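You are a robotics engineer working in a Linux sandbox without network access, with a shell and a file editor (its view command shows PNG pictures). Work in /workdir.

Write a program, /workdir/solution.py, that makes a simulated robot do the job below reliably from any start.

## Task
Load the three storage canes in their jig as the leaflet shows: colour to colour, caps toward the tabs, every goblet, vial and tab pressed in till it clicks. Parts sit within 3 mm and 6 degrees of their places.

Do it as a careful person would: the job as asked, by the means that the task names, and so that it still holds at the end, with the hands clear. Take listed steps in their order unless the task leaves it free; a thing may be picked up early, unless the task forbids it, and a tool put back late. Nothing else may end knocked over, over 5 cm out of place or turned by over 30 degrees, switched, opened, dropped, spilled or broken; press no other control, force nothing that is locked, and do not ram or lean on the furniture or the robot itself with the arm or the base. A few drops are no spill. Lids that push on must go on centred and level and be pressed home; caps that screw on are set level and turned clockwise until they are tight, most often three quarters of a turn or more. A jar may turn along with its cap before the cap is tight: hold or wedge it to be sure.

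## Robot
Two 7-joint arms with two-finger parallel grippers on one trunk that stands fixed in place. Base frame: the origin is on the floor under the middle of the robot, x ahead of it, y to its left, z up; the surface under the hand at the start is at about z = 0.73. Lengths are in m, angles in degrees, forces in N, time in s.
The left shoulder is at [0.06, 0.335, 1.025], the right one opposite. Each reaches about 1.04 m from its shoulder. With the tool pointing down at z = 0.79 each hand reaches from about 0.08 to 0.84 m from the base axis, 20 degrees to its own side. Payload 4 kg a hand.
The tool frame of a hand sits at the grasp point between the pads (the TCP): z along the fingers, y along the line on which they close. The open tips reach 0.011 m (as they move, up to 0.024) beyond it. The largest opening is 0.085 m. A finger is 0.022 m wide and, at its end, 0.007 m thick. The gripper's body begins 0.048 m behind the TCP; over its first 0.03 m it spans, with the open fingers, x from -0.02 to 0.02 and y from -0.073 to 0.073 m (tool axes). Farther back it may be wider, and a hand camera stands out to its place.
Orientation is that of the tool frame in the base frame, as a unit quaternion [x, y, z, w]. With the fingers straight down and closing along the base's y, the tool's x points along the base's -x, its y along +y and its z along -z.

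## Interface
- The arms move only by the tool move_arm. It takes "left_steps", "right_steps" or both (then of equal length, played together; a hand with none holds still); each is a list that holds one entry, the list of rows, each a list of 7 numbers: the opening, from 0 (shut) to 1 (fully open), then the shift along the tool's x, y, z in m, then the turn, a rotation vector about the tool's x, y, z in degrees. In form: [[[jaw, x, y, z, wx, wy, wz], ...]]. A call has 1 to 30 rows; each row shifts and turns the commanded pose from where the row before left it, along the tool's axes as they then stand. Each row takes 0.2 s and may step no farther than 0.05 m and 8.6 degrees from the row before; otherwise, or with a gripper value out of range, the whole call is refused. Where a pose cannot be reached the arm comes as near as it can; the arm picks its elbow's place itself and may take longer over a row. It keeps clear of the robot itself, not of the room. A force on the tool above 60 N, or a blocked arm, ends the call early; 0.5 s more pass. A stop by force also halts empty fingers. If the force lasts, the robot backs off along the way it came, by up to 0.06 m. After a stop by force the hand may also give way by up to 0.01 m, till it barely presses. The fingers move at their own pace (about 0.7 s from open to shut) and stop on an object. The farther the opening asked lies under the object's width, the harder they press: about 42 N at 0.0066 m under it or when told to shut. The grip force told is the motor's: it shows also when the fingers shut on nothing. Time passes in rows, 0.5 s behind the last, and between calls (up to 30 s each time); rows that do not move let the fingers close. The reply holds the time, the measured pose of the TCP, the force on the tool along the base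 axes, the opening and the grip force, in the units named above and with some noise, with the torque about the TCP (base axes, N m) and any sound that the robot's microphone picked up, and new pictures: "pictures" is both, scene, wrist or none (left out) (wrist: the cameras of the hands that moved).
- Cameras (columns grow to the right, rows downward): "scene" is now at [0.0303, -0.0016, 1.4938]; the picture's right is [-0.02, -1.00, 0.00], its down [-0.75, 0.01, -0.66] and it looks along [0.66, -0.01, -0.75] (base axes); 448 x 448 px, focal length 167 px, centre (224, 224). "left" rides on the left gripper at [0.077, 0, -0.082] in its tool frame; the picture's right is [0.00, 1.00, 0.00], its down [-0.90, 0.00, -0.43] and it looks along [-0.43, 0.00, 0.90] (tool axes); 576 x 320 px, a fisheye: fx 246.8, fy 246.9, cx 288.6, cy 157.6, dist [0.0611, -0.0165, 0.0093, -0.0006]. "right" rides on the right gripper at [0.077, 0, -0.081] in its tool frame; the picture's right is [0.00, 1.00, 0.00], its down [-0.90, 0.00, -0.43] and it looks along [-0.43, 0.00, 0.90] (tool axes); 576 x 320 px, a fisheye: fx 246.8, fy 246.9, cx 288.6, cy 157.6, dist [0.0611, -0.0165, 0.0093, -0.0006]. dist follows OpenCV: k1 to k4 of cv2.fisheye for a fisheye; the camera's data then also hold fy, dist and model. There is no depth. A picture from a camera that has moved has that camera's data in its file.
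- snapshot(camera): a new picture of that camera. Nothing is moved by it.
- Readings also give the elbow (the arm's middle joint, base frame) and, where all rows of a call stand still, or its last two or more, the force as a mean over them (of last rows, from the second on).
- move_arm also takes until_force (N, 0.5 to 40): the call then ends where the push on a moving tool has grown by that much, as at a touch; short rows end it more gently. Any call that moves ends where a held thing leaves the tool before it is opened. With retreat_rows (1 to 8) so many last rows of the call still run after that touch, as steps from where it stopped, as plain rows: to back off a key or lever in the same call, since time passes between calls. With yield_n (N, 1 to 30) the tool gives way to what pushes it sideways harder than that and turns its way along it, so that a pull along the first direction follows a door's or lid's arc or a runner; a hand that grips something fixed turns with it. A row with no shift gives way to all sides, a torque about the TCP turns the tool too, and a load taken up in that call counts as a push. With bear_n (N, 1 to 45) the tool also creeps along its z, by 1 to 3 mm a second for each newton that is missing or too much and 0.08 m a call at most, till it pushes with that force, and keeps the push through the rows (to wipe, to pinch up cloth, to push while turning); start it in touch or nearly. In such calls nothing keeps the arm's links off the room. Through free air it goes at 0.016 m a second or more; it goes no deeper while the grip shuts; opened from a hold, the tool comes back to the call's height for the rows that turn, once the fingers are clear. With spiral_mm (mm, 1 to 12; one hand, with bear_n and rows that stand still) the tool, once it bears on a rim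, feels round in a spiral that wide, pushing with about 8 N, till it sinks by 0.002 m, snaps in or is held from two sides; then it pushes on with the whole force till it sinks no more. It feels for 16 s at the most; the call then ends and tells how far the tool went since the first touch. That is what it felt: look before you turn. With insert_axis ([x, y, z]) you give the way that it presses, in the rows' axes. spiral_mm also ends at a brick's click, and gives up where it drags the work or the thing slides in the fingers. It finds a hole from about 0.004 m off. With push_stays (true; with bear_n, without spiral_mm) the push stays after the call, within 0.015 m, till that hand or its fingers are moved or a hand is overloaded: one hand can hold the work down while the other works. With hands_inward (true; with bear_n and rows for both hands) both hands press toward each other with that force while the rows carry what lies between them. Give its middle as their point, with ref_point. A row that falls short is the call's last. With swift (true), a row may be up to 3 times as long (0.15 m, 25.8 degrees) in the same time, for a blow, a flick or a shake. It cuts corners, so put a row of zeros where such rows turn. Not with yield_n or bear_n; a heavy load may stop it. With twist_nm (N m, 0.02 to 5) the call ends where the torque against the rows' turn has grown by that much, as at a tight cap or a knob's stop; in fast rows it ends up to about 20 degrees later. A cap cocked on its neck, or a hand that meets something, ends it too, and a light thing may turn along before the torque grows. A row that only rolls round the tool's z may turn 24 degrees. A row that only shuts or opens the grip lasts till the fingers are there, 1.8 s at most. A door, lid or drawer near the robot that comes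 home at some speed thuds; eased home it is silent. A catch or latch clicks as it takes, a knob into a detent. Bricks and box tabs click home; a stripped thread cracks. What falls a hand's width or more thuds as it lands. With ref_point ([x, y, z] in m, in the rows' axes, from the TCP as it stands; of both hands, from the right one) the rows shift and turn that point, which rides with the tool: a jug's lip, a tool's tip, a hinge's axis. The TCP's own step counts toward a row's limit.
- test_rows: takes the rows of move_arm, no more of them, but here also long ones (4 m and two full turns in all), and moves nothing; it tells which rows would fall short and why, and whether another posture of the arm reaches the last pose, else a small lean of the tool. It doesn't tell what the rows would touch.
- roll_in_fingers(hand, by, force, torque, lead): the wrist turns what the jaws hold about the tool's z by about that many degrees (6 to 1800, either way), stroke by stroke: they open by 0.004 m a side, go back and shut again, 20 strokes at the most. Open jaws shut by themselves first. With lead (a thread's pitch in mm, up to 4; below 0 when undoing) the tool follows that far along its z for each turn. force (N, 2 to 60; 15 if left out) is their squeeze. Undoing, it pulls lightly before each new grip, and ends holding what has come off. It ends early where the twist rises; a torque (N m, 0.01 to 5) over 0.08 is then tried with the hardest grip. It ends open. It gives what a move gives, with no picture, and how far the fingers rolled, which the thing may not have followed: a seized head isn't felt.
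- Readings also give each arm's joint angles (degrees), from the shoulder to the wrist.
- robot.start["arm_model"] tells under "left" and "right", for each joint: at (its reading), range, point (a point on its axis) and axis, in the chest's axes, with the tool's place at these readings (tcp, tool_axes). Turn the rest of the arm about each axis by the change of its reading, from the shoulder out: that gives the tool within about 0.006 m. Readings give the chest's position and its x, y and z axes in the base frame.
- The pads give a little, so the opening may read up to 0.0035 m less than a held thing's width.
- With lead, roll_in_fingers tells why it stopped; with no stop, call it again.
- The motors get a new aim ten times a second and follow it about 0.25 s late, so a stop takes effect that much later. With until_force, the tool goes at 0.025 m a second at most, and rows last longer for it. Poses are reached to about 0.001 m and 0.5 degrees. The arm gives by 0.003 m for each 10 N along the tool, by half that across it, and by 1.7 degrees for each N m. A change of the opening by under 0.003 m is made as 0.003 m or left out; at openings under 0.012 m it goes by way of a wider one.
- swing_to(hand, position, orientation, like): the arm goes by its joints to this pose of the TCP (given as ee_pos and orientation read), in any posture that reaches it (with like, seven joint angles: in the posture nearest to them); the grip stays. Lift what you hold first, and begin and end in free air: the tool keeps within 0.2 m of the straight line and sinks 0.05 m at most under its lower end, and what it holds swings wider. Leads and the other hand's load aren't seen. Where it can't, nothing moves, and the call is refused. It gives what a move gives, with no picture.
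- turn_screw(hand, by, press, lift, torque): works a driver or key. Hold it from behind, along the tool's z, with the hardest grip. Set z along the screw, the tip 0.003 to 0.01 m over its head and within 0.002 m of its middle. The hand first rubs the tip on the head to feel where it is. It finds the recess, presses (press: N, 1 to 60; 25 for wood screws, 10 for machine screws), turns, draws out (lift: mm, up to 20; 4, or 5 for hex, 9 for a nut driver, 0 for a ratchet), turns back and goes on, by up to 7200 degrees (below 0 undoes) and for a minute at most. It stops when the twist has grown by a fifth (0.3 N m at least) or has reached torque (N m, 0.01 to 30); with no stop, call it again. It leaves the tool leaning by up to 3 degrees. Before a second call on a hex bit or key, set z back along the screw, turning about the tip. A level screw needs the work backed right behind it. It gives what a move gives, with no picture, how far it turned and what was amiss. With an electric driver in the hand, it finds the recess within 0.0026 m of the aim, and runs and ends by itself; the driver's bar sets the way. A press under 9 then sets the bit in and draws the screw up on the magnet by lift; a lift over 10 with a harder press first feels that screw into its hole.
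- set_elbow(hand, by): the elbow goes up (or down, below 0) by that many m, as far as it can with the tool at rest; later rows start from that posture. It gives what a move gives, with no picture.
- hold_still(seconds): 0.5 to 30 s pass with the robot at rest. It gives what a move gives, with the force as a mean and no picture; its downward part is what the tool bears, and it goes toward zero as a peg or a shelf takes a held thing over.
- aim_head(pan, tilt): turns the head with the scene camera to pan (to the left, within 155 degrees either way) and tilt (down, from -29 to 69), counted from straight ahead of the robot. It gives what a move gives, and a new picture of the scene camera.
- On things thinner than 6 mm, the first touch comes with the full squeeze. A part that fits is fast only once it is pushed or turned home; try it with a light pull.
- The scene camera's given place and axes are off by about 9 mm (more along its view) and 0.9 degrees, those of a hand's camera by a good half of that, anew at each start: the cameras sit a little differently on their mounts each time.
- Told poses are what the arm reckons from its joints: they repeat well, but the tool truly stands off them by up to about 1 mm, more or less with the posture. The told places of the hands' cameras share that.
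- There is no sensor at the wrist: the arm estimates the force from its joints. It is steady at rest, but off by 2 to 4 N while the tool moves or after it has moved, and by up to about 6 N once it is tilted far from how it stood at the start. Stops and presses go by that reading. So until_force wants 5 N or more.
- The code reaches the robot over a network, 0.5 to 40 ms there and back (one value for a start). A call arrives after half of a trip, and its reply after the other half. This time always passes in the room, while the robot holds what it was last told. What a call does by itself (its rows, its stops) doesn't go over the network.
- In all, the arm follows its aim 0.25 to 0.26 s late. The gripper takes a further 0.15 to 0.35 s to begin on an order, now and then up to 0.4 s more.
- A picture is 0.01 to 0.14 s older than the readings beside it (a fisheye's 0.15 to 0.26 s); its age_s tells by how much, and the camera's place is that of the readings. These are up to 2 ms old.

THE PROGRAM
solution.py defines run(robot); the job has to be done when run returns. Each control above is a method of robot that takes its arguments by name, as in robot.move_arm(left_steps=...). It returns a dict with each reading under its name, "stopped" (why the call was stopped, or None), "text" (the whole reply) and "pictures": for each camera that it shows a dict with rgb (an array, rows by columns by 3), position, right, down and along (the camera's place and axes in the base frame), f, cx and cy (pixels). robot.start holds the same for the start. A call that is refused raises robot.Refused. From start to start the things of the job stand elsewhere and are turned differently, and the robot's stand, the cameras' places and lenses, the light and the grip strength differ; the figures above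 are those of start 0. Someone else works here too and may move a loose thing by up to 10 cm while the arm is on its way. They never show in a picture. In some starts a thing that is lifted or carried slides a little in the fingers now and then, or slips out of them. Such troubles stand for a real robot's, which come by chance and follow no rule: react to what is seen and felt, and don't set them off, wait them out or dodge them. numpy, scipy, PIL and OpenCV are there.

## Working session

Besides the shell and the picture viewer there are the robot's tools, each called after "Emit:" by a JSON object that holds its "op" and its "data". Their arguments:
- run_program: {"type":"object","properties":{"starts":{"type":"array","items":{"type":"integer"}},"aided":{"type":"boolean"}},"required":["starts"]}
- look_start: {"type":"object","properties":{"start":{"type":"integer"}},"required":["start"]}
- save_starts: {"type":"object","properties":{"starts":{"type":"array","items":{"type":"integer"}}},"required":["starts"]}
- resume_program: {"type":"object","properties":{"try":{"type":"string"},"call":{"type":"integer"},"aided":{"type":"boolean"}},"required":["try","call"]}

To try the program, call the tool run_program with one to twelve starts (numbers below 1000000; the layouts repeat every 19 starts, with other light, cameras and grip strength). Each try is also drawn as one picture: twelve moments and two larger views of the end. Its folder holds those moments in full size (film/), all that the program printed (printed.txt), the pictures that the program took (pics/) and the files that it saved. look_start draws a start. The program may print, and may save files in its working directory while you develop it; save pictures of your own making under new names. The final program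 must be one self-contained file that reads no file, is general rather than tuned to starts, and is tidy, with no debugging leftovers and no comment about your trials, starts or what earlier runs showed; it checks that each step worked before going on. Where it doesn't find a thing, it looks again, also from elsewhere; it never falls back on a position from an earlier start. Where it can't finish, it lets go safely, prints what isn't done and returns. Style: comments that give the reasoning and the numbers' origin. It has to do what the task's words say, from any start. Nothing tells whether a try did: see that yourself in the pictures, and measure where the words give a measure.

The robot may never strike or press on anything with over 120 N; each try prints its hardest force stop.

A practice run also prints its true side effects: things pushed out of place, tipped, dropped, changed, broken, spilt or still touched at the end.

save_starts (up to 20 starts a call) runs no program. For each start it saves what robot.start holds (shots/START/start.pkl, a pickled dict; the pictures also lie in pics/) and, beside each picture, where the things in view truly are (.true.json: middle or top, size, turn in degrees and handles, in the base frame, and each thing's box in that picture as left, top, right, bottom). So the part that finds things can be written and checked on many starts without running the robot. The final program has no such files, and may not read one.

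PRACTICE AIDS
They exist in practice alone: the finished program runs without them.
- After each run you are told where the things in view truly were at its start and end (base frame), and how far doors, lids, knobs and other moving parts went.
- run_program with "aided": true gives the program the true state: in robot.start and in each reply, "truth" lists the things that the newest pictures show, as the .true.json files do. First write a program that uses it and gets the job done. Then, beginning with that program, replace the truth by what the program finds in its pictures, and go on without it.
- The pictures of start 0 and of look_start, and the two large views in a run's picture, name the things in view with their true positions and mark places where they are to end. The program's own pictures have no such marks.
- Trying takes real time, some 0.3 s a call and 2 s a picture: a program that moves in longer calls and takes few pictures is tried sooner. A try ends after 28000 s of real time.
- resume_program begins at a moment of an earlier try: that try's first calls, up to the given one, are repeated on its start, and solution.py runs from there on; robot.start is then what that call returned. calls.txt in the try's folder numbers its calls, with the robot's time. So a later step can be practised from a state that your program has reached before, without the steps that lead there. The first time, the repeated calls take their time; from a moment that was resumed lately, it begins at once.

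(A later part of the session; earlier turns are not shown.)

```bash
cd /workdir && cat dev/hooks.py dev/trace.py dev/seg.sh dev/sub.py; cat dev/lib.py; ls dev runs
```

```text
# ================= development hooks
import builtins, pickle, time, os, warnings; warnings.simplefilter("ignore", UserWarning)
np.set_printoptions(precision=4, suppress=True, linewidth=200)
LOG = open('log.txt', 'w')
def log(*a): builtins.print(*a, file=LOG, flush=True)
def ps(T): return '%s ypr %s' % (np.round(T[:3, 3] * 1000, 1), np.round(Rotation.from_matrix(T[:3, :3]).as_euler('ZYX', degrees=True), 1))
def es(T): return '%s rot %s' % (np.round(T[:3, 3] * 1000, 2), np.round(Rotation.from_matrix(T[:3, :3]).as_rotvec(degrees=True), 2))
REPLIES = {}; STATES = {}
class Spy:
    def __init__(s, robot): s.r = robot; s.start = robot.start; s.Refused = robot.Refused; s.last = robot.start; s.n = 0; s.pics = 0; s.truth = None
    def __getattr__(s, name):
        f = getattr(s.r, name)
        def g(**k):
            try: r = f(**k)
            except s.Refused as e:
                log('   refused', name, str(e)[:150], np.round(k.get('like', []))); REPLIES.setdefault(('refused', s.n), []).append(name); raise
            s.n += 1
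            REPLIES[s.n] = dict({a: b for a, b in r.items() if a not in ('arm_model', 'pictures')}, pictures={h: {a: b for a, b in p.items() if a != 'rgb'} for h, p in (r.get('pictures') or {}).items()}, call=name)
            if r.get('truth') is not None: s.truth = r['truth']['things'] if isinstance(r['truth'], dict) else r['truth']
            if name == 'snapshot':
                s.pics += 1; log('   #%d snap' % s.n)
            else:
                s.last = r
                h = k.get('hand') or ('left' if 'left_steps' in k else 'right')
                extra = [l[:170] for l in r['text'].split('\n') if l and not l.startswith(('left_', 'right_', 'chest', 'head', 'clock', 'left joints', 'right joints', 'truth'))]
                log('   #%d %s %s t%.0f' % (s.n, name[:5], h[0], r['clock']), np.round(np.array(r[h + '_ee_pos']) * 1000, 1), 'F', r.get(h + '_mean force') or r[h + '_force'], 'w', r[h + '_width'], {a: b for a, b in k.items() if a in ('until_force', 'bear_n', 'spiral_mm', 'yield_n')} or '', extra or '')
            return r
        return g
def save_shots(): pickle.dump((REPLIES, STATES), open('record.pkl', 'wb'))
def get_state(b):
    P = lambda p: (p.kind, p.colour, p.frame, p.failures[:])
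    return dict(jig=b.jig, fixtures=[((JIG, *TRAYS).index(k), f) for k, f in b.fixtures.items()], loose=[P(p) for p in b.loose], seated={tuple(s): P(p) for s, p in b.seated.items()}, working=b.working,
                arms={h: (a.aim, a.jaw, dict(a.camera.__dict__), {k: v for k, v in a.reading.items() if k not in ('pictures', 'arm_model')}) for h, a in b.arms.items()})
def set_state(b, st):
    def P(k, c, f, fails): p = Part(k, c, f); p.failures = fails; return p
    b.set_jig(st['jig']); b.fixtures = {(JIG, *TRAYS)[k]: f for k, f in st['fixtures']}; b.loose = [P(*p) for p in st['loose']]; b.working = st['working']
    b.seated = {next(s for s in SEATS if s[:2] == k[:2] and abs(s.x - k[2]) < 3): P(*p) for k, p in st['seated'].items()}
    for h, (aim, jaw, cam, rd) in st['arms'].items(): a = b.arms[h]; a.aim, a.jaw, a.reading = aim, jaw, rd; a.camera.__dict__.update(cam)


# ================= tracing
def _wrap(cls, name, before=None, after=None):
    f = getattr(cls, name)
    def g(self, *a, **k):
        if before: log('>>', name, before(self, *a, **k))
        t = time.process_time(); r = f(self, *a, **k)
        if after: log('<<', name, after(r, self, *a, **k), '(%.0fs cpu)' % (time.process_time() - t))
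        return r
    setattr(cls, name, g)
def _plan(p):
    return p and '%s %s cost %.1f grasp %.1f w%.1f open%.1f slant %d>%d tool %s' % (p.side, 'SEAT' if p.seated else 'bench', p.cost, p.grasp.cost, p.grasp.width / MM, p.grasp.opening / MM, angle_between(p.grasp.tool[:3, 2], -Z), angle_between((p.end @ p.grasp.grip)[:3, 2], -Z), ps(p.grasp.tool))
_wrap(Loader, 'handle', lambda s, p, seat, **k: '=========== %s %s seat %s call %d' % (p, ps(p.frame), seat and seat.x, s.bench.robot.n))
_wrap(Planner, 'best', None, lambda r, *a: _plan(r))
_wrap(Planner, 'drag', None, lambda r, s, *a: r and '%.1f %s %s -> %s' % (r.cost, r.side, ps(r.start), ps(r.finish)))
_wrap(Bench, 'refit', None, lambda r, s, p, v: '%s %d views q%.2f %s' % (r, len(v), p.quality, ps(p.frame)))
_wrap(Bench, 'search', lambda s, side, p: 'TROUBLE ' + str(p))
_wrap(Bench, 'survey', lambda s, **k: '' if k else 'TROUBLE', lambda r, s, **k: '%s %d loose %d fixtures minq %.2f' % (r, len(s.loose), len(s.fixtures), min([p.quality for p in s.loose] + [1])))
_wrap(Bench, 'sits', None, lambda r, s, seat, v: '%s %s' % (r or 'TROUBLE', seat))
_wrap(Loader, 'pick', None, lambda r, *a: 'ok' if r else 'TROUBLE')
for _n in ('put_aside', 'lose', 'press_home', 'drag'): _wrap(Loader, _n, lambda *a: 'TROUBLE')
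def _keep(self):
    STATES[self.bench.robot.n] = get_state(self.bench); save_shots()
    self.count = getattr(self, 'count', 0) + 1
    if self.count > LIMIT: raise StopIteration
    return _next(self)
_next = Loader.next_handling; Loader.next_handling = _keep
LIMIT = 999; RESUME = None
_run = run
def run(robot):
    spy = Spy(robot); t = time.time()
    try:
        if RESUME:
            st = pickle.load(open('/workdir/runs/%s/record.pkl' % RESUME[0], 'rb'))[1][RESUME[1]]; spy.n = RESUME[1]
            spy.start = dict(spy.start, pictures=pickle.load(open('/workdir/shots/0/start.pkl', 'rb'))['pictures'])
            bench = Bench(spy); set_state(bench, st); resumed(bench)
        else: _run(spy)
    except StopIteration: pass
    finally:
        save_shots(); log('END calls', spy.n, 'pictures', spy.pics, 'real %.0f cpu %.0f' % (time.time() - t, time.process_time()))
def resumed(bench): Loader(bench).load(); bench.park(bench.working)
#!/bin/bash
# usage: seg.sh run from to  -> log between calls
awk -v a=$2 -v b=$3 '{ if (match($0,/^   #[0-9]+/)) n=substr($0,5,RLENGTH-4)+0; if (n>=a && n<=b) print }' /workdir/runs/$1/log.txt | grep -v "^   #[0-9]* snap$" | sed "s/{'until_force': \([0-9]*\)}/uf\1/; s/ move_ / m /; s/ (0s cpu)//; s/  */ /g" | cut -c1-${4:-210}
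def sub(p,a,b):
    p='/workdir/dev/'+p; s=open(p).read(); assert s.count(a)==1,(p,s.count(a),a); open(p,'w').write(s.replace(a,b))
import glob,sys,pickle,time
for f in sorted(glob.glob('/workdir/dev/src/*.py')): exec(compile(open(f).read(),f,'exec'))
np.set_printoptions(precision=4, suppress=True, linewidth=200)
def toolpose(rd,h): return pose(rd[h+'_ee_pos'],Rotation.from_quat(rd[h+'_orientation']).as_matrix())
def load_old(run):
    S=pickle.load(open(f'/workdir/runs/{run}/shots.pkl','rb')); cams={}
    for s in S:
        h=s['hand']
        if h not in cams: cams[h]=Camera(s['pic'],toolpose(s['read'],h))
    return [View(s['pic'],cams[s['hand']],s['read'][s['hand']+'_width']) for s in S],cams
def draw(view,items,sc=2,crop=None,gain=1.0,reach=3):
    im=cv2.resize(np.clip(view.rgb*gain,0,255).astype(np.uint8)[:,:,::-1],None,fx=sc,fy=sc,interpolation=cv2.INTER_CUBIC)
    for k,(sh,fr) in enumerate(items):
        P,px,n,c=outline(view,sh,fr,[it for j,it in enumerate(items) if j!=k])
        if not len(P): continue
        m,f=find_edges(view,px,n,c,reach)
        for p,nn,mm,ff in zip(px,n,m,f):
            q=((p+0.5)*sc-0.5).round().astype(int); cv2.circle(im,tuple(int(v) for v in q),1 if sc>3 else 0,(0,255,255) if ff and abs(mm)<0.8 else (255,0,255),-1)
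    if crop is not None:
        u,v=(view.project(np.array(crop[0]))*sc); im=cv2.getRectSubPix(im,(crop[1],crop[2]),(float(int(u)),float(int(v))))
    return im
def mont(ims,cols,name='/workdir/tmp/m.png'):
    ims=list(ims)
    while len(ims)%cols: ims.append(ims[0]*0)
    cv2.imwrite(name,np.vstack([np.hstack(ims[k:k+cols]) for k in range(0,len(ims),cols)]))
def ps(T): return '%s ypr %s'%(np.round(T[:3,3]*1000,1),np.round(Rotation.from_matrix(T[:3,:3]).as_euler('ZYX',degrees=True),2))
def es(T): return '%s rot %s'%(np.round(T[:3,3]*1000,2),np.round(Rotation.from_matrix(T[:3,:3]).as_rotvec(degrees=True),2))
sys.path.insert(0,'/workdir/dev'); from truth import truth
def start_views(s):
    st=pickle.load(open(f'/workdir/shots/{s}/start.pkl','rb'))
    return [View(st['pictures'][h],Camera(st['pictures'][h],toolpose(st,h)),0.085) for h in ('left','right')]
def rundir(s): return glob.glob(f'/workdir/runs/009_start{s}') [0] if s<2 else (f'/workdir/runs/010_start{s}' if s<=10 else f'/workdir/runs/011_start{s}')
def load_survey(s):
    S=pickle.load(open(rundir(s)+'/shots.pkl','rb')); sv=start_views(s); cams={'left':sv[0].camera,'right':sv[1].camera}
    V=[View(x['pic'],cams[x['hand']],x['read'][x['hand']+'_width']) for x in S]
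    for v,x in zip(V,S): v.hand=x['hand']; v.name=x['name']
    sv[0].hand='left'; sv[1].hand='right'
    return sv,V,cams
def survey(s):
    sv,V,cams=load_survey(s); jig,c=pickle.load(open('/workdir/tmp/cal.pkl','rb'))[s]
    for h in cams: cams[h].error,cams[h].gain,cams[h].base=c[h]
    return jig,V
def ortho(V,low,high,pitch,z,power=6):
    g=level_grid(low,high,pitch,z); acc=np.zeros(g.shape,np.float32); w=np.zeros(g.shape[:2],np.float32)
    for v in V:
        px=v.project(g); ok=v.within(px,8)&(v.sample(px,fmask(v))<0.01); d=np.linalg.norm(g-v.eye,axis=-1)
        ww=ok*(0.2/d)**power; acc+=v.sample(px)*ww[...,None]; w+=ww
    return np.clip(acc/np.maximum(w,1e-9)[...,None],0,255).astype(np.uint8)[::-1,::-1,::-1].copy()
def fmask(v):
    if not hasattr(v,'fm'):
        px=np.stack(np.meshgrid(np.arange(0,576,4),np.arange(0,320,4)),-1)+1.5
        m=(cast([v.fingers],v.eye,v.rays(px).reshape(-1,3))[1]>=0).reshape(px.shape[:2]).astype(np.float32)
        v.fm=cv2.resize(cv2.dilate(m,np.ones((5,5))),(576,320))
    return v.fm
def parts(s): return [Part(*p) for p in pickle.load(open(f'/workdir/tmp/parts{s}.pkl','rb'))]
def trays(s): return [(TRAYS[k],f) for k,f in pickle.load(open(f'/workdir/tmp/trays{s}.pkl','rb'))]
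def jig_of(s): return pickle.load(open('/workdir/tmp/cal.pkl','rb'))[s][0]
class FakeRobot:
    Refused=RuntimeError
    def __init__(s): s.start=pickle.load(open('/workdir/shots/0/start.pkl','rb'))
_REC={}
def record(run):
    if run not in _REC: _REC[run]=pickle.load(open(f'/workdir/runs/{run}/record.pkl','rb'))
    return _REC[run]
def bench_at(run,call):
    R,S=record(run); st=S[max(k for k in S if k<=call)]; b=Bench(FakeRobot())
    src=open('/workdir/dev/hooks.py').read(); exec(src[src.index('def set_state'):],globals()); set_state(b,st); return b
def views_at(run,calls,b=None):
    R,S=record(run); b=b or bench_at(run,calls[0]); V=[]
    snaps=sorted(n for n in R if isinstance(n,int) and R[n]['call']=='snapshot'); files=sorted((f for f in glob.glob(f'/workdir/runs/{run}/pics/*.png') if '/000_' not in f),key=lambda f:int(f.split('/')[-1].split('_')[0]))[-len(snaps):]
    for n in calls:
        if n not in R: continue
        if R[n]['call']!='snapshot': continue
        h,p=next(iter(R[n]['pictures'].items())); p=dict(p,rgb=cv2.imread(files[snaps.index(n)])[:,:,::-1].copy())
        v=View(p,b.arms[h].camera,R[n-1][h+'_width']); v.n=n; v.hand=h; V.append(v)
    return V
def log(*a): pass
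dev:
base0.py
base1.py
c0.npy
cal0.py
dims.py
e1.py
e2.py
e3.py
e4.py
e5.py
e6.py
e7.py
fake.py
geo.py
hooks.py
lib.py
mk.sh
mont.py
om.py
par.sh
seg.sh
src
src_013
st3.py
sub.py
t_cal.py
t_find.py
t_ortho.py
t_plan.py
trace.py
truth.py
x_spiral.py

runs:
002_start1
003_start0
004_start0
005_start3
006_start3
007_start3
008_start3
009_start0
009_start1
010_start10
010_start2
010_start3
010_start4
010_start5
010_start6
010_start7
010_start8
010_start9
011_start11
011_start12
011_start13
011_start14
011_start15
011_start16
011_start17
011_start18
012_start3
013_start0
013_start3
014_start23
014_start37
015_start3
015_start37
```

```bash
cd /workdir && cat dev/src/b_shapes.py dev/src/d_vision.py
```

```text
# ---------------------------------------------------------------- shapes

class Solid:
    """A convex piece of one colour, given by its corners in mm."""

    def __init__(self, corners, colour, rims=False):
        self.corners = np.asarray(corners, float) * MM
        self.colour = colour
        planes = ConvexHull(self.corners).equations
        self.planes = planes[np.unique(planes.round(6) + 0.0, axis=0, return_index=True)[1]]
        self.centre = self.corners.mean(0)
        self.radius = np.linalg.norm(self.corners - self.centre, axis=1).max()
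        self.rims = rims            # its square edges border another colour, outline or not

    def edges(self):
        """Each edge as its two ends and the normals of its two faces."""
        on_face = np.abs(self.corners @ self.planes[:, :3].T + self.planes[:, 3]) < 1e-7
        for i, j in itertools.combinations(range(len(self.planes)), 2):
            shared = self.corners[on_face[:, i] & on_face[:, j]]
            if len(shared) == 2:
                yield shared[0], shared[1], self.planes[i, :3], self.planes[j, :3]

    def depth(self, points):
        """About the distance of points from the solid; below zero inside it."""
        return (points @ self.planes[:, :3].T + self.planes[:, 3]).max(-1)


def box(x, y, z, colour, rims=False):
    return Solid(list(itertools.product(x, y, z)), colour, rims)


class Shape:
    """A rigid thing made of solids: what a camera sees of it and what a finger may hit."""

    def __init__(self, solids, spacing=1.5 * MM):
        self.solids, self.spacing = solids, spacing
        self.corners = np.vstack([solid.corners for solid in solids])

    def edge_samples(self):
        """Points on the edges, with each edge's direction, its faces' normals and rim flag."""
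        rows = []
        for solid in self.solids:
            for a, b, first, second in solid.edges():
                count = max(1, round(np.linalg.norm(b - a) / self.spacing))
                rim = solid.rims and abs(first @ second) < 0.5
                rows += [(a + (b - a) * (k + 0.5) / count, unit(b - a), first, second, rim)
                         for k in range(count)]
        return tuple(np.array(column) for column in zip(*rows))

    def skin(self):
        """Points all over the surface, close enough that no finger fits between them."""
        points = [self.corners, self.edge_samples[0]]
        for solid in self.solids:
            low, high = solid.corners.min(0), solid.corners.max(0)
            axes = [np.linspace(a, b, int((b - a) / (2 * self.spacing)) + 2)
                    for a, b in zip(low, high)]
            grid = np.stack(np.meshgrid(*axes), -1).reshape(-1, 3)
            points.append(grid[np.abs(solid.depth(grid)) < 0.3 * MM])
        points = np.vstack(points)
        return points[np.unique(np.round(points / MM), axis=0, return_index=True)[1]]

    def depth(self, points):
        return np.min([solid.depth(points) for solid in self.solids], axis=0)


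def cast(scene, origin, rays):
    """Colour of what each ray meets first in a scene of (shape, pose), and that item's index."""
    nearest = np.full(len(rays), np.inf)
    colour, owner = np.full(len(rays), NOTHING), np.full(len(rays), -1)
    for index, (shape, frame) in enumerate(scene):
        start, local = apply(inverse(frame), origin), rays @ frame[:3, :3]
        for solid in shape.solids:
            to_centre = solid.centre - start
            near = np.flatnonzero(to_centre @ to_centre - (local @ to_centre) ** 2
                                  < solid.radius ** 2)
            if not len(near):
                continue
            slope = local[near] @ solid.planes[:, :3].T
            slope[np.abs(slope) < 1e-9] = 1e-9
            reach = -(solid.planes[:, :3] @ start + solid.planes[:, 3]) / slope
            enter = np.where(slope < 0, reach, -np.inf).max(1)
            leave = np.where(slope > 0, reach, np.inf).min(1)
            hit = (enter < leave) & (enter > 0) & (enter < nearest[near])
            nearest[near[hit]], colour[near[hit]], owner[near[hit]] = enter[hit], solid.colour, index
    return colour, owner


# ---------------------------------------------------------------- cameras

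BENCH_GREY = np.array([131, 134, 133])     # the bench's median colour over many cameras


class Camera:
    """What has been learnt of one hand's camera: its true seat on the mount and its colour cast.

    The two arms reckon the same place up to 2 mm apart; base turns this arm's poses into common ones.
    """

    def __init__(self, picture, tool):
        self.mount = inverse(tool) @ told_place(picture)
        self.base, self.error = np.eye(4), np.eye(4)
        self.gain = np.ones(3, np.float32)


def told_place(picture):
    axes = np.column_stack([picture["right"], picture["down"], picture["along"]])
    return pose(picture["position"], Rotation.from_matrix(axes).as_matrix())


def likeness(rgb, colour):
    """How much pixels look like a colour, 0 to 1, whether in shade or in a highlight."""
    r, g, b = rgb[..., 0], rgb[..., 1], rgb[..., 2]
    total = r + g + b + 40
    if colour == RED:
        return ramp((r - np.maximum(g, b)) / total, 0.10, 0.20)
    if colour == GREEN:
        return ramp(np.minimum((g - r) / total, 2.5 * (g - b) / total), 0.05, 0.14)
    if colour == BLUE:
        return ramp(np.minimum((b - r) / total, 2.5 * (b - g) / total), 0.08, 0.17)
    if colour == PINK:
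        return (ramp((r - g) / total, 0.025, 0.07) * ramp((b - g) / total, -0.04, -0.015)
                * ramp((r - g) / total, 0.28, 0.18))
    if colour == PALE:      # the trays, half again as bright as the bench, on a row of pixels
        return ramp(total / total.max(-1, keepdims=True), 0.76, 0.92)
    return ramp(total, 420, 260)


class View:
    """One fisheye picture with the pose from which it was taken."""

    def __init__(self, picture, camera, opening):
        self.picture, self.camera, self.opening = picture, camera, opening
        self.told = told_place(picture)
        self.load = []      # what the fingers hold, once it has been measured
        self.focal = np.array([picture["f"], picture["fy"]])
        self.middle = np.array([picture["cx"], picture["cy"]])

    @property
    def tool(self):
        return self.camera.base @ self.told @ inverse(self.camera.mount)

    @property
    def place(self):
        return self.camera.base @ self.told @ self.camera.error

    @property
    def eye(self):
        return self.place[:3, 3]

    @property
    def fingers(self):
        return gripper_shape(round(self.opening / MM)), self.tool

    def rgb(self):
        return self.picture["rgb"].astype(np.float32) * self.camera.gain

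    def _stretch(self, angle):
        return 1 + np.polyval(np.append(self.picture["dist"][::-1], 0), angle * angle)

    def project(self, points):
        local = apply(inverse(self.place), points)
        radius = np.hypot(local[..., 0], local[..., 1]) + 1e-12
        angle = np.arctan2(radius, local[..., 2])
        scale = angle * self._stretch(np.minimum(angle, 1.5)) / radius
        return self.middle + self.focal * local[..., :2] * scale[..., None]

    def rays(self, pixels):
        flat = (pixels - self.middle) / self.focal
        radius = np.linalg.norm(flat, axis=-1) + 1e-12
        angle = radius
        for _ in range(6):
            angle = radius / self._stretch(np.minimum(angle, 1.5))
        local = np.concatenate([flat * (np.sin(angle) / radius)[..., None],
                                np.cos(angle)[..., None]], -1)
        return local @ self.place[:3, :3].T

    def on_level(self, pixels, height):
        """Where the rays of pixels meet a level plane."""
        rays = self.rays(pixels)
        return self.eye + rays * ((height - self.eye[2]) / np.minimum(rays[..., 2:], -1e-3))

    def within(self, pixels, margin=3):
        """Pixels inside the frame and inside the lens's circle, some 275 px in radius."""
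        rows, columns = self.picture["rgb"].shape[:2]
        return ((pixels.min(-1) >= margin) & (pixels[..., 0] < columns - margin)
                & (pixels[..., 1] < rows - margin)
                & (np.linalg.norm(pixels - self.middle, axis=-1) < 275 - margin))

    def sees(self, points, scene=()):
        """Which points lie in the picture, behind neither the fingers nor the given scene."""
        flat = points.reshape(-1, 3)
        free = cast([self.fingers, *scene], self.eye, unit(flat - self.eye))[1] < 0
        return (free & self.within(self.project(flat))).reshape(points.shape[:-1])

    def sample(self, pixels, image=None):
        """Interpolated values of the picture, or of a map of its size, at pixels."""
        image = self.rgb if image is None else image
        flat = pixels.reshape(-1, 2).astype(np.float32)
        padded = np.resize(flat, (len(flat) // 1024 + 1, 1024, 2))      # remap limits a row's length
        values = cv2.remap(image, padded, None, cv2.INTER_LINEAR)
        return values.reshape(-1, *image.shape[2:])[:len(flat)].reshape(
            pixels.shape[:-1] + image.shape[2:])

    def colours_at(self, points):
        return self.sample(self.project(points))


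# ---------------------------------------------------------------- fitting shapes to pictures

def outline(view, shape, frame, scene):
    """Where a shape should show colour edges: points, pixels, outward normals, inner colours."""
    points, tangents, first, second, rim = shape.edge_samples
    sight = apply(inverse(frame), view.eye) - points
    keep = rim | (((first * sight).sum(1) > 0) != ((second * sight).sum(1) > 0))
    points, tangents = apply(frame, points[keep]), tangents[keep] @ frame[:3, :3].T
    pixels = view.project(points)
    step = view.project(points + 1e-4 * tangents) - pixels
    normals = unit(step)[:, ::-1] * (1, -1)
    keep = view.within(pixels, 5)
    points, pixels, normals = points[keep], pixels[keep], normals[keep]

    # An edge counts where the model has one colour for 2 px on one side and another on the other.
    probes = pixels[:, None] + np.array([-2, -0.4, 0.4, 2])[:, None] * normals[:, None]
    scene = [(shape, frame), view.fingers, *view.load, *scene]
    colour, owner = (a.reshape(-1, 4) for a in cast(scene, view.eye, view.rays(probes).reshape(-1, 3)))
    colour = np.minimum(colour, OTHER)
    rank = np.where(owner == 0, colour, NOTHING)
    flip = rank[:, 2] < rank[:, 1]
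    inner = np.minimum(rank[:, 1], rank[:, 2])
    keep = ((colour[:, 0] == colour[:, 1]) & (colour[:, 2] == colour[:, 3])
            & (colour[:, 1] != colour[:, 2]) & (inner < OTHER) & (owner != 1).all(1))
    normals[flip] *= -1
    return points[keep], pixels[keep], normals[keep], inner[keep]


def find_edges(view, pixels, normals, colours, reach):
    """How far along its normal each expected edge truly lies (px), and whether it was found."""
    offsets = np.arange(-reach - 2, reach + 2.1, 0.5)
    line = pixels[:, None] + offsets[:, None] * normals[:, None]
    sideways = normals[:, None, ::-1] * (1, -1)
    profile = sum(view.sample(line + k * sideways) for k in (-0.8, 0, 0.8)) / 3
    like = np.zeros(profile.shape[:2])
    for colour in np.unique(colours):
        like[colours == colour] = likeness(profile[colours == colour], colour)

    # The colour tells which edge it is; the steepest change of the picture tells where it is.
    slope = np.linalg.norm(profile[:, 2:] - profile[:, :-2], axis=2)
    before, here, after = slope[:, 2:-4], slope[:, 3:-3], slope[:, 4:-2]
    contrast = np.maximum(like[:, :-8], like[:, 1:-7]) - like[:, 8:]
    offsets = offsets[4:-4]
    merit = np.sqrt(here) * contrast * np.exp(-0.5 * (offsets / reach) ** 2)
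    merit[(here < before) | (here < after) | (contrast < 0.3)] = 0
    best = merit.argmax(1)
    rows = np.arange(len(best))
    a, b, c = before[rows, best], here[rows, best], after[rows, best]
    peak = np.clip((c - a) / (2 * (2 * b - a - c) + 1e-6), -0.5, 0.5)
    return offsets[best] + 0.5 * peak, merit[rows, best] > 0


def edge_equations(view, shape, frame, scene, reach):
    """Found edge points, the pixel shift per metre of each, their misses, and the number sought."""
    points, pixels, normals, colours = outline(view, shape, frame, scene)
    if not len(points):
        return points, points, np.zeros(0), 0
    miss, found = find_edges(view, pixels, normals, colours, reach)
    gradient = np.stack([((view.project(points + 1e-5 * axis) - pixels) * normals).sum(1) / 1e-5
                         for axis in (X, Y, Z)], 1)
    return points[found], gradient[found], miss[found], len(points)


def motion_jacobian(points, gradient, frame):
    """Pixel shifts for a small shift and turn (m, rad) of points about a frame, in its axes."""
    return np.hstack([gradient @ frame[:3, :3],
                      np.cross(points - frame[:3, 3], gradient) @ frame[:3, :3]])


def nudge(step):
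    return pose(step[:3], Rotation.from_rotvec(step[3:6]).as_matrix())


def spread(mm, degrees):
    """Standard deviations of a pose along and about its own axes, in m and rad."""
    return np.concatenate([np.broadcast_to(mm, 3) * MM, np.radians(np.broadcast_to(degrees, 3))])


def robust_solve(jacobian, miss, sigma, moved, reach):
    """Least squares in which stray edges fade out; sigma ties the sum of steps to the start."""
    step = np.zeros(len(sigma))
    for scale in np.geomspace(max(reach / 2, 0.5), max(reach / 6, 0.35), 5):
        # Neighbouring samples share their errors, so each counts as if good to 1 px only.
        weight = 1 / (1 + ((miss - jacobian @ step) / scale) ** 2) ** 2
        step = np.linalg.solve(jacobian.T @ (jacobian * weight[:, None]) + np.diag(sigma ** -2.0),
                               jacobian.T @ (weight * miss) - moved / sigma ** 2)
    return step


def fit(shape, frame, views, sigma, scene=(), reaches=(8, 5, 3, 2), about=None):
    """Moves a shape till its outline lies on the views' edges; also gives the share that do.

    sigma tells how far it may move along and about its own axes, or those of the given pose.
    """
    moved, quality = np.zeros(6), 0.0
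    pivot = np.eye(4) if about is None else inverse(frame) @ about
    for reach in reaches:
        equations = [edge_equations(view, shape, frame, scene, reach) for view in views]
        if sum(len(e[2]) for e in equations) < 8:
            return frame, 0.0
        points, gradient, miss = (np.concatenate([e[k] for e in equations]) for k in range(3))
        jacobian = motion_jacobian(points, gradient, frame @ pivot)
        step = robust_solve(jacobian, miss, sigma, moved, reach)
        frame, moved = frame @ pivot @ nudge(step) @ inverse(pivot), moved + step
        quality = np.exp(-0.5 * ((miss - jacobian @ step) / 0.8) ** 2).sum() / sum(
            e[3] for e in equations)
    return frame, quality


def fit_jig_and_camera(camera, jig, views):
    """Fits the jig's place and the camera's seat together, from views turned different ways."""
    sigma = np.concatenate([spread((20, 20, 0.01), (0.01, 0.01, 5)), spread(8, 1)])
    moved, quality, camera.error = np.zeros(12), 0.0, np.eye(4)
    for reach in (16, 14, 10, 7, 5, 3, 3):
        rows, misses, sought = [], [], 0
        for view in views:
            points, gradient, miss, count = edge_equations(view, JIG, jig, (), reach)
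            rows.append(np.hstack([motion_jacobian(points, gradient, jig),
                                   -motion_jacobian(points, gradient, view.place)]))
            misses.append(miss)
            sought += count
        jacobian, miss = np.vstack(rows), np.concatenate(misses)
        step = robust_solve(jacobian, miss, sigma, moved, reach)
        jig, camera.error = jig @ nudge(step[:6]), camera.error @ nudge(step[6:])
        moved += step
        quality = (np.abs(miss - jacobian @ step) < 1.5).sum() / max(sought, 1)
    return quality, jig, camera.error


def calibrate(camera, jig, views):
    """The jig's pose once the camera is fitted to it; None if the two don't agree.

    Rails repeat every 46 mm and a rough pose may be 20 mm off, so the fit starts from several
    places. A true fit has over 0.65 of the edges in place, a false one under 0.5.
    """
    # The bench is some 3/4 of each picture: its grey sets the white balance and the brightness.
    pixels = np.vstack([view.picture["rgb"][20:200:4, 80:500:4].reshape(-1, 3) for view in views])
    camera.gain = (BENCH_GREY / np.median(pixels, 0)).astype(np.float32)
    fits = []
    for x, y in itertools.product((0, 14 * MM, -14 * MM), repeat=2):
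        fits.append(fit_jig_and_camera(camera, jig @ pose((x, y, 0)), views))
        if fits[-1][0] > 0.65:
            break
    quality, jig, camera.error = max(fits, key=lambda result: result[0])
    return jig if quality > 0.5 else None
```

```bash
cd /workdir && cat dev/src/f_finding.py
```

```text
# ---------------------------------------------------------------- finding things

PITCH = 2 * MM      # of the maps of the bench: a sixth of a part's width
TRUE_FIT = 0.4      # true fits have 0.55 to 0.9 of their edges in place, chance ones under 0.4
TRAY_SPREAD = spread((5, 5, 0.01), (0.01, 0.01, 3))
KINDS = ("cane", "goblet", "vial", "tab")


def level_grid(low, high, pitch, height):
    """Points of a level plane, indexed by x and then y."""
    x, y = np.meshgrid(np.arange(low[0], high[0], pitch), np.arange(low[1], high[1], pitch),
                       indexing="ij")
    return np.stack([x, y, np.full_like(x, height)], -1)


def find_jig(views):
    """The jig's rough pose from its six coloured blocks and three dark rails; None if unseen."""
    pitch = 4 * MM
    grid = level_grid((0.2, -0.7), (1.0, 0.7), pitch, BENCH_Z + 22 * MM)
    best, best_score = None, 0.6
    for view in views:
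        rgb, seen = view.colours_at(grid), view.sees(grid)
        maps = {colour: cv2.blur(likeness(rgb, colour) * seen, (3, 3)) for colour in (*COLOURS, DARK)}
        for yaw in np.arange(-120, -59, 1.5):
            def shown(colour, x, y):
                dx, dy, _ = apply(turn(Z, yaw), np.array([x, y, 0]) * MM) / pitch
                return cv2.warpAffine(maps[colour], np.array([[1, 0, -dy], [0, 1, -dx]]),
                                      grid.shape[1::-1])
            blocks = sum(shown(colour, x, y) for colour, y in RAIL_Y.items() for x in (-150, 150))
            rails = sum(shown(DARK, x, y) - shown(DARK, x, y - 23)
                        for y in RAIL_Y.values() for x in (-100, 0, 100))
            score = blocks / 6 + rails / 27
            at = np.unravel_index(score.argmax(), score.shape)
            if score[at] > best_score:
                best, best_score = laid((*grid[at][:2], BENCH_Z), yaw), score[at]
    return best


def best_matches(terms, yaws, count):
    """The best places of a pattern on maps, as (score, cell, yaw), 12 mm apart at least.

    Each term is a map, points of the pattern (x, y in mm) and the weight of the map's mean there.
    """
    best = np.full(terms[0][0].shape, -np.inf, np.float32)
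    best_yaw = np.zeros(best.shape)
    for yaw in yaws:
        score = 0
        for values, points, weight in terms:
            cells = np.array(points) @ turn(Z, yaw)[:2, :2].T * MM / PITCH
            half = int(np.abs(cells).max()) + 1
            kernel = np.zeros((2 * half + 1,) * 2, np.float32)
            np.add.at(kernel, tuple(np.round(cells + half).astype(int).T), weight / len(cells))
            score = score + cv2.filter2D(values, -1, kernel, borderType=cv2.BORDER_CONSTANT)
        best_yaw[score > best] = yaw
        best = np.maximum(best, score)
    matches = []
    for _ in range(count):
        cell = np.unravel_index(best.argmax(), best.shape)
        matches.append((best[cell], cell, best_yaw[cell]))
        cv2.circle(best, (int(cell[1]), int(cell[0])), round(12 * MM / PITCH), -1e9, -1)
    return matches


def row(first, last, y=(0,)):
    return [(x, side) for x in np.arange(first, last + 0.1, 2) for side in y]


def colour_maps(view, scene):
    """Per pixel: its likeness to red, blue, green and pink, and whether that tells of loose parts.

    It doesn't on the fingers and the leaflet, nor where a known thing has that colour.
    """
    rows, columns = view.rgb.shape[:2]
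    pixels = np.stack(np.meshgrid(np.arange(0.5, columns, 2), np.arange(0.5, rows, 2)), -1)
    colour, owner = cast([view.fingers, *scene], view.eye, view.rays(pixels).reshape(-1, 3))
    blind = (owner == 0) | (colour == PRINTED) | ~view.within(pixels).ravel()
    usable = np.stack([~blind & (colour != c) & (colour > GREEN if c == PINK else True)
                       for c in range(4)], -1)
    usable = cv2.erode(usable.reshape(*pixels.shape[:2], 4).astype(np.float32), np.ones((3, 3)))
    usable = cv2.resize(usable, (columns, rows), interpolation=cv2.INTER_NEAREST)
    shown = np.stack([likeness(view.rgb, c) for c in range(4)], -1).astype(np.float32)
    shown[..., PINK] *= 1 - cv2.dilate(shown[..., RED].copy(), np.ones((3, 3)))     # blurred red looks pink
    return shown, usable


class ColourHull:
    """Where the views agree on a colour. A point inside a coloured part has it in all of them."""

    HEIGHTS = np.arange(4, 29, 4) * MM      # from a tube on the bench to one on the rails

    def __init__(self, views, low, high, scene):
        self.floor = level_grid(low, high, PITCH, BENCH_Z)
        self.points = self.floor[:, :, None] + self.HEIGHTS[:, None] * Z
        votes = np.zeros((*self.points.shape[:-1], 4), np.float32)
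        voters = np.full_like(votes, 0.1)
        for view in views:
            shown, usable = colour_maps(view, scene)
            distance = np.linalg.norm(self.floor - view.eye, axis=-1)
            near = (distance < 0.48) & view.within(view.project(self.floor), -20)
            pixels = view.project(self.points[near])
            weight = (0.25 / distance[near, None, None]) ** 2
            votes[near] += weight * view.sample(pixels, shown * usable)
            voters[near] += weight * view.sample(pixels, usable)
        self.share = votes / voters

    def plan(self, colour):
        return self.share[..., colour].max(2)

    def height(self, place, colour):
        """The height at which a colour is best agreed on near a place."""
        near = np.linalg.norm(self.floor[..., :2] - place[:2], axis=-1) < 7 * MM
        weight = (self.share[near][..., colour] ** 4).sum(0) + 1e-9
        return BENCH_Z + weight @ self.HEIGHTS / weight.sum()

    def axis(self, cell, yaw, ends, colours):
        """The pose of a long part at a cell, sloped by the heights at two places along it (mm)."""
        level = laid(self.floor[cell], yaw)
        a, b = (apply(level, x * MM * X) for x in ends)
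        a[2], b[2] = self.height(a, colours[0]), self.height(b, colours[1])
        return along(a - ends[0] * MM * unit(b - a), b - a)

    def erase(self, part):
        near = np.linalg.norm(self.floor - part.frame[:3, 3], axis=-1) < 0.17
        local = apply(inverse(part.frame), self.points[near].reshape(-1, 3))
        inside = (part.shape.depth(local) < 2.5 * MM).reshape(near.sum(), -1).any(1)
        for colour in {part.colour, PINK}:
            self.share[..., colour][tuple(np.argwhere(near)[inside].T)] = 0


class Part:
    def __init__(self, kind, colour, frame=None):
        self.kind, self.colour, self.frame, self.quality = kind, colour, frame, 0.0
        self.shape, self.failures = SHAPES[kind, colour], []

    def __str__(self):
        return f"{COLOUR_NAME[self.colour]} {self.kind}"

    @property
    def item(self):
        return self.shape, self.frame


def nearest_views(views, frame, count):
    """The views that show a place best: near and with no finger in the way."""
    place = frame[:3, 3]
    showing = [view for view in views if view.sees(place[None])[0]]
    return sorted(showing, key=lambda view: np.linalg.norm(view.eye - place))[:count]


def cap_cue(frame, views):
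    """How much a goblet's cap end shows a white cylinder: a bright crest between darker flanks."""
    contrasts = []
    for view in views:
        crest = apply(frame, np.outer((39, 41, 43), MM * X))
        across = unit(np.cross(frame[:3, 0], crest - view.eye))
        points = crest[:, None] + np.arange(-9, 10)[:, None] * MM * across[:, None]
        if view.sees(points).all():
            white = view.colours_at(points).min(-1).mean(0)
            contrasts.append(1 - max(white[:6].min(), white[13:].min()) / (white[6:13].max() + 1))
    return 2 * np.mean(contrasts) if contrasts else 0.0


def tab_surface():
    """Points that tile a tab, their normals, and their areas in mm2; the label's count as negative."""
    rows = []
    for normal in (X, -X, Y, -Y, Z, -Z):
        size, weight = (np.array([10, 13, 17]), -0.5) if normal is Z else (TAB_SIZE, 1)
        counts = np.where(normal, 1, size // 2)
        cells = np.array(list(itertools.product(*((np.arange(n) + 0.5) / n - 0.5 for n in counts))))
        area = weight * np.prod(np.where(normal, 1, size / counts))
        rows += [((cell + normal / 2) * size * MM, normal, area) for cell in cells]
    return tuple(np.array(column) for column in zip(*rows))


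TAB_SURFACE = tab_surface()
# Three lines on a tab's underside: in its slot, which is 3 mm by 8.5 mm, and either side of it.
SLOT_LINES = np.array([(x, y, -8.5) for x in (0, 3.8, -3.8) for y in (-2.5, 0, 2.5)]) * MM


def colour_evidence(view, colour, place, scene):
    """A map of the pixels round a place: 1 for a colour that nothing known explains, -1 for none."""
    pixels = np.mgrid[-45:46, -45:46].reshape(2, -1).T + view.project(place).astype(int)
    pixels = pixels[view.within(pixels)]
    known, owner = cast([view.fingers, *scene], view.eye, view.rays(pixels))
    evidence, (u, v) = np.zeros(view.rgb.shape[:2], np.float32), pixels.T
    evidence[v, u] = np.minimum(2 * likeness(view.rgb[v, u], colour) - 1, known != colour) * (owner != 0)
    return evidence


def tab_scores(colour, frames, views, scene):
    """How much colour a tab explains in each of some poses, in mm2 a view; a dark slot adds to it.

    A tab is nearly a cube, so its outline hardly tells which face is up; its label and slot do.
    """
    points, normals, areas = TAB_SURFACE
    axes, middles = np.array(frames)[:, :3, :3], np.array(frames)[:, :3, 3]
    surface, slot = (middles[:, None] + local @ axes.transpose(0, 2, 1) for local in (points, SLOT_LINES))
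    total = 0
    for view in views:
        evidence = colour_evidence(view, colour, middles.mean(0), scene)
        sight = np.einsum("hi,hij->hj", unit(view.eye - middles), axes)
        shown = np.maximum(sight @ normals.T, 0) * areas
        total += (shown * view.sample(view.project(surface), evidence)).sum(1)
        inside, *beside = view.colours_at(slot).max(-1).reshape(-1, 3, 3).mean(2).T
        darkness = ramp(inside / (np.minimum(*beside) + 1), 0.9, 0.5)
        total += np.maximum(-sight[:, 2], 0) * (120 * darkness - 30)
    return total / len(views)


def tab_poses(colour, place, views, scene):
    """The likeliest poses of a tab that rests on a face within 8 mm of a place, each another way."""
    shifts = [(x, y, 0) for x, y in itertools.product(np.linspace(-8 * MM, 8 * MM, 9), repeat=2)]
    ways = []
    for face, quarters in ((np.eye(4), 2), (turn(X, 180), 2), (turn(X, 90), 4), (turn(Y, 90), 4)):
        height = max(place[2], BENCH_Z + np.abs(face[2, :3]) @ TAB_SIZE * MM / 2)
        ways += [[shifted(laid((*place[:2], height), 90 * quarter + yaw) @ face, shift)
                  for yaw in range(0, 90, 18) for shift in shifts] for quarter in range(quarters)]
    scores = tab_scores(colour, sum(ways, []), views, scene).reshape(len(ways), -1)
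    return [ways[k][scores[k].argmax()] for k in np.argsort(-scores.max(1))[:4]]


END_FOR_END = pose(-6.25 * MM * X) @ turn(Z, 180) @ pose(6.25 * MM * X)     # about a goblet's colour
# How far a rough pose may be off, in mm and degrees; a tube's roll means nothing.
ROUGH = {"cane": spread(5, (20, 2, 2)), "goblet": spread(5, (0.01, 5, 5)),
         "vial": spread(4, (0.01, 8, 10)), "tab": spread(2, 6)}


def best_fit(part, rough, views, scene):
    """Fits a part in all the ways in which it might fill a rough pose: the best, and its quality."""
    def fits(frames, views, *reaches):
        return [fit(part.shape, frame, views, ROUGH[part.kind], scene, *reaches) for frame in frames]

    if part.kind == "cane":
        ways = [rough @ turn(Z, end) @ pose(5 * MM * Z) @ turn(X, roll) @ pose(-5 * MM * Z)
                for end in (0, 180) for roll in (0, 45, -45, 90, -90, 180)]
        likely = sorted(fits(ways, views[:4], (6, 3)), key=lambda result: -result[1])[:4]
        return max(fits([frame for frame, _ in likely], views), key=lambda result: result[1])
    if part.kind == "goblet":
        return max(fits([rough, rough @ END_FOR_END], views),
                   key=lambda result: result[1] + cap_cue(result[0], views))
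    if part.kind == "tab":
        frames, qualities = zip(*(
            fit(part.shape, way, views, spread(2, (0.01, 0.01, 6)), scene, (4, 3, 2), pose(way[:3, 3]))
            for way in [rough, *tab_poses(part.colour, rough[:3, 3], views, scene)]))
        scores = tab_scores(part.colour, frames, views, scene)
        best = np.argmax(scores + 60 * np.array(qualities))
        frame, quality = fits([frames[best]], views, (4, 3, 2, 2))[0]
        return frame, quality * ramp(scores[best], 20, 50)
    return fits([rough], views)[0]


def candidates(hull, kind, colour, count):
    """Rough poses of parts of one kind and colour."""
    plan = hull.plan(colour)
    if kind == "cane":
        terms = [(plan, row(-144, 144, (-2, 2)), 1), (plan, row(-144, 144, (-18, 18)), -0.5)]
        yaws = np.arange(0, 180, 1.5)
    elif kind == "goblet":
        terms = [(plan, row(-38, 38, (-2, 2)), 1), (plan, row(-38, 38, (-14, 14)), -0.5)]
        yaws = np.arange(0, 180, 4)
    elif kind == "vial":
        terms = [(plan, row(14, 20, (-2, 0, 2)), 0.6), (plan, row(-6, 4), -0.4),
                 (hull.plan(PINK), row(-17, -15, (-2, 0, 2)), 0.5)]
        yaws = np.arange(0, 360, 6)
    else:       # with its label up, a tab shows colour on half of its area only
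        terms, yaws = [(plan, row(-6, 6, (-6, -3, 0, 3, 6)), 2)], np.arange(0, 90, 15)
    for score, cell, yaw in best_matches(terms, yaws, count):
        if score < 0.4:
            break
        if kind == "cane":
            yield hull.axis(cell, yaw, (-100, 100), (colour, colour)) @ pose(-3 * MM * Z)
        elif kind == "goblet":
            yield hull.axis(cell, yaw, (-28, 28), (colour, colour)) @ pose(6.25 * MM * X)
        elif kind == "vial":
            yield hull.axis(cell, yaw, (-16.6, 16.7), (PINK, colour))
        else:
            yield pose((*hull.floor[cell][:2], hull.height(hull.floor[cell], colour)))


def overlap(part, other):
    """Whether two parts would run through each other."""
    local = apply(inverse(other.frame) @ part.frame, part.shape.skin)
    return (other.shape.depth(local) < 0).mean() > 0.08


def find_parts(views, low, high, scene, wanted):
    """Loose parts in an area, the large kinds first; wanted tells how many of each to look for."""
    hull, found = ColourHull(views, low, high, scene), []
    for kind, colour in itertools.product(KINDS, COLOURS):
        count, fitted = wanted.get((kind, colour), 0), []
        for rough in candidates(hull, kind, colour, count if kind == "cane" else count and count + 4):
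            part, chosen = Part(kind, colour), nearest_views(views, rough, 5)
            if chosen:
                others = scene + [other.item for other in found]
                part.frame, part.quality = best_fit(part, rough, chosen, others)
                fitted.append(part)
        for part in sorted(fitted, key=lambda part: -part.quality):
            if count and part.quality > TRUE_FIT and not any(overlap(part, other) for other in found):
                found.append(part)
                hull.erase(part)
                count -= 1
    return found


def find_trays(views, low, high, scene):
    """The trays that stand in an area, as (shape, pose): pale tops with darker rims round them."""
    trays = []
    for shape, height in zip(TRAYS, (4, 4, 12)):
        grid = level_grid(low, high, PITCH, BENCH_Z + height * MM)
        total, weight = np.zeros(grid.shape[:2]), np.full(grid.shape[:2], 1e-3)
        for view in views:
            pixels = view.project(grid)
            bright = np.log(view.rgb.sum(-1) + 40)
            relief = np.clip(bright - cv2.GaussianBlur(bright, (0, 0), 6), -0.12, 0.12)
            near = view.within(pixels, 12) * (0.25 / np.linalg.norm(grid - view.eye, axis=-1)) ** 4
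            total, weight = total + near * view.sample(pixels, relief), weight + near
        relief = (total / weight).astype(np.float32)
        for other, frame in scene + trays:
            if other is not BENCH:
                relief[other.depth(apply(inverse(frame), grid - (height - 1) * MM * Z)) < 4 * MM] = 0
        inside, outside = [], []
        for top in shape.solids:
            if top.colour == PALE and abs(top.centre[2] / MM - height) < 1:
                points, _, first, second, _ = Shape([top], 4 * MM).edge_samples
                upper = (first + second)[:, 2] > 0.5
                outward = (first + second)[upper, :2]
                inside += list(points[upper, :2] / MM - 3 * outward)
                outside += list(points[upper, :2] / MM + 3 * outward)
        fits = [fit(shape, laid((*grid[cell][:2], BENCH_Z), yaw),
                    nearest_views(views, pose(grid[cell]), 6), TRAY_SPREAD, scene + trays)
                for _, cell, yaw in best_matches([(relief, inside, 1), (relief, outside, -1)],
                                                 np.arange(-44, 45, 2), 2)]
        frame, quality = max(fits, key=lambda result: result[1])
        if quality > 0.3:
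            trays.append((shape, frame))
    return trays
```

```bash
cd /workdir && dev/seg.sh 015_start3 100 135 220; cat dev/x_spiral.py
```

```text
 #100 m l t174 [558.1 -28.2 776.1] F [-1.5, -0.3, 2.9] w 0.016 uf7 
landed 0.7
 #101 m l t175 [558.1 -27.9 774.1] F [-1.13, -0.01, 1.12] w 0.026 
 #102 m l t176 [557.7 -23.5 794.7] F [-0.9, -0.2, -1.6] w 0.026 
 #103 m l t178 [557.8 -23.7 825. ] F [-0.5, 1.0, -2.1] w 0.026 
 #104 swing l t179 [587.2 71.2 835.9] F [-0.7, -0.5, -0.3] w 0.026 
 #105 m l t180 [587.4 71.5 835.8] F [-0.55, -0.65, -0.02] w 0.026 
 #107 swing l t181 [526.8 -18.6 836. ] F [-0.2, 0.2, -0.7] w 0.026 
 #108 m l t182 [527.1 -18.3 835.6] F [-0.07, 0.54, -0.78] w 0.026 
 #110 swing l t184 [ 587.5 -108. 835. ] F [-0.5, -0.4, -0.2] w 0.026 
 #111 m l t185 [ 587.3 -108.4 835.6] F [-0.7, -0.52, 0.17] w 0.026 
sits blue cane q0.65 miss 1.1 [ 0.23 -0.27 -0.62] rot [ 1.14 0.06 -0.2 ]
<< sits True Seat(kind='cane', colour=1, x=0, z=0)
>> handle =========== blue tab [ 461.1 -404.2 735. ] ypr [ 30.8 84.2 -50.9] seat 131.2 call 112
<< best left bench cost 8.5 grasp 3.3 w16.0 open28.0 slant 36>42 tool [ 461. -392.1 759.3] ypr [-101.7 -36.2 -174.5] (3s cpu)
 #113 swing l t191 [ 350.1 -311.1 813.4] F [-1.3, 1.9, -2.6] w 0.026 
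 #114 m l t192 [ 350.4 -311.1 813.2] F [-1.42, 1.85, -2.58] w 0.026 
 #116 swing l t194 [ 438.5 -373.5 811.6] F [-3.1, 0.9, -2.2] w 0.026 
 #117 m l t195 [ 438.3 -373.5 812.1] F [-3.17, 0.95, -2.1] w 0.026 
 #119 swing l t197 [ 495. -321.8 839.3] F [-1.1, 0.8, -1.5] w 0.026 
 #120 swing l t200 [ 540.9 -323.6 815.3] F [-1.2, 0.7, -0.3] w 0.026 
 #121 m l t200 [ 541.9 -323.5 815.4] F [-1.17, 0.56, -0.06] w 0.026 
<< refit True 3 views q0.83 [ 459.1 -405.2 736.1] ypr [-14.4 87.4 -94.7] (1s cpu)
<< best left bench cost 7.9 grasp 2.6 w16.0 open28.0 slant 40>42 tool [ 460.4 -391.6 758.1] ypr [-101.9 -40.2 -176.6] (5s cpu)
 #123 m l t208 [ 541.8 -323.6 815.5] F [-1.06, 0.56, 0.09] w 0.038 
 #124 m l t209 [ 541.8 -323.6 815.5] F [-1.06, 0.56, 0.09] w 0.028 
 #125 swing l t212 [ 462.5 -372. 826.4] F [-0.7, 2.9, -2.2] w 0.028 
 #126 m l t215 [ 463.1 -373.2 781.4] F [-1.9, 2.2, -1.4] w 0.028 uf9 
 #127 m l t216 [ 463.1 -373.2 781.7] F [-1.94, 2.19, -1.55] w 0.028 
last look 0.00 [ 0. -0. -0.] rot [0. 0. 0.]
 #129 m l t217 [ 463.5 -373.5 826.5] F [-1.0, 2.7, -2.4] w 0.028 
<< pick TROUBLE
>> handle =========== blue tab [ 459.1 -405.2 736.1] ypr [-14.4 87.4 -94.7] seat 131.2 call 129
<< best right bench cost 8.4 grasp 0.6 w16.0 open28.0 slant 20>54 tool [ 459.1 -398.7 759. ] ypr [ 79.4 20.2 177.2] (5s cpu)
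 #130 swing l t226 [ 359.6 550.2 1049.6] F [0.7, -0.5, -0.5] w 0.028 
 #131 swing r t230 [ 528.7 -449.3 834.5] F [-0.3, 0.4, -0.7] w 0.0852 
 #132 m r t231 [ 528.7 -449.1 834.7] F [-0.35, 0.26, -0.86] w 0.0852 
 #134 swing r t233 [ 462. -390.9 824. ] F [0.0, -0.1, 0.0] w 0.0852 
 #135 m r t234 [ 461.9 -391.4 824.2] F [0.34, -0.14, -0.06] w 0.0852 

def _experiment(self, arm, part, grasp, planned, seat):
    bench = self.bench; jx, jy = bench.jig[:3, 0], bench.jig[:3, 1]
    grip, end = self.line_up(arm, part, grasp, planned, seat); grasp = grasp._replace(grip=grip)
    for dx, dy, mode in [(0, 0, 's'), (1.3, 0, 's'), (-1.3, 0, 's'), (0, 1.3, 's'), (0, -1.3, 's'), (1.2, 1.2, 's'), (-1.2, -1.2, 's'), (2, 0, 's'), (0.6, 0, 's'), (-0.6, 0, 's'), (0, 0.6, 's'), (0, -0.6, 's'), (0, 0, 's')]:
        nominal = end @ grasp.grip; tool = shifted(nominal, (dx * jx + dy * jy) * MM)
        def where(t): e = (arm.tool[:3, 3] - nominal[:3, 3]) / MM; log('X', t, np.round([e @ jx, e @ jy, e[2]], 2))
        arm.travel(bench.room, shifted(tool, 0.05 * Z + 0.02 * jy * (1 if dx > 0 else -1)))
        log('X trial', dx, dy)
        arm.move(shifted(tool, 0.026 * Z), step=0.012); where('26')
        arm.move(shifted(tool, 0.015 * Z), rest=1); where('15')
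        arm.move(shifted(tool, 1.5 * MM * Z), step=0.002, until_force=TOUCH); where('landed')
        if arm.tool[2, 3] - tool[2, 3] > 4 * MM:
            arm.note(arm.robot.move_arm(**{arm.side + '_steps': [[[0, 0, 0, 0, 0, 0, 0]] * 2]}, bear_n=9, spiral_mm=2.5, insert_axis=(-Z @ arm.tool[:3, :3]).tolist()))
            log('X', arm.reading['text'].split('\n')[-3:], arm.reading['stopped']); where('spiral')
            arm.aim = arm.tool; arm.move(arm.aim, rest=2); where('rest')
        if arm.clicked: return
        arm.move_by(0.026 * Z, step=0.005); where('up')
    _insert(self, arm, part, grasp, planned, seat)
_insert = Loader.insert
def _ins(self, arm, part, grasp, planned, seat):
    return (_experiment if part.kind == 'tab' else _insert)(self, arm, part, grasp, planned, seat)
Loader.insert = _ins
def _load(self):
    b = self.bench
    def do(kind, colour, pick=lambda p: True):
        seat = next(s for s in SEATS if s[:2] == (kind, colour) and s not in b.seated)
        for _ in range(6):
            if seat in b.seated: break
            STATES[b.robot.n] = get_state(b); save_shots()
            self.handle(max((p for p in b.loose if (p.kind, p.colour) == (kind, colour)), key=lambda p: p.frame[0, 3]), seat)
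    for p in list(b.loose):
        if p.kind != 'cane' and b.on_jig(p): self.handle(p, None)
    do('cane', BLUE)
    if any(p.frame[0, 3] > 0.88 for p in b.loose): do('vial', BLUE)
    do('tab', BLUE)
Loader.load = _load
```

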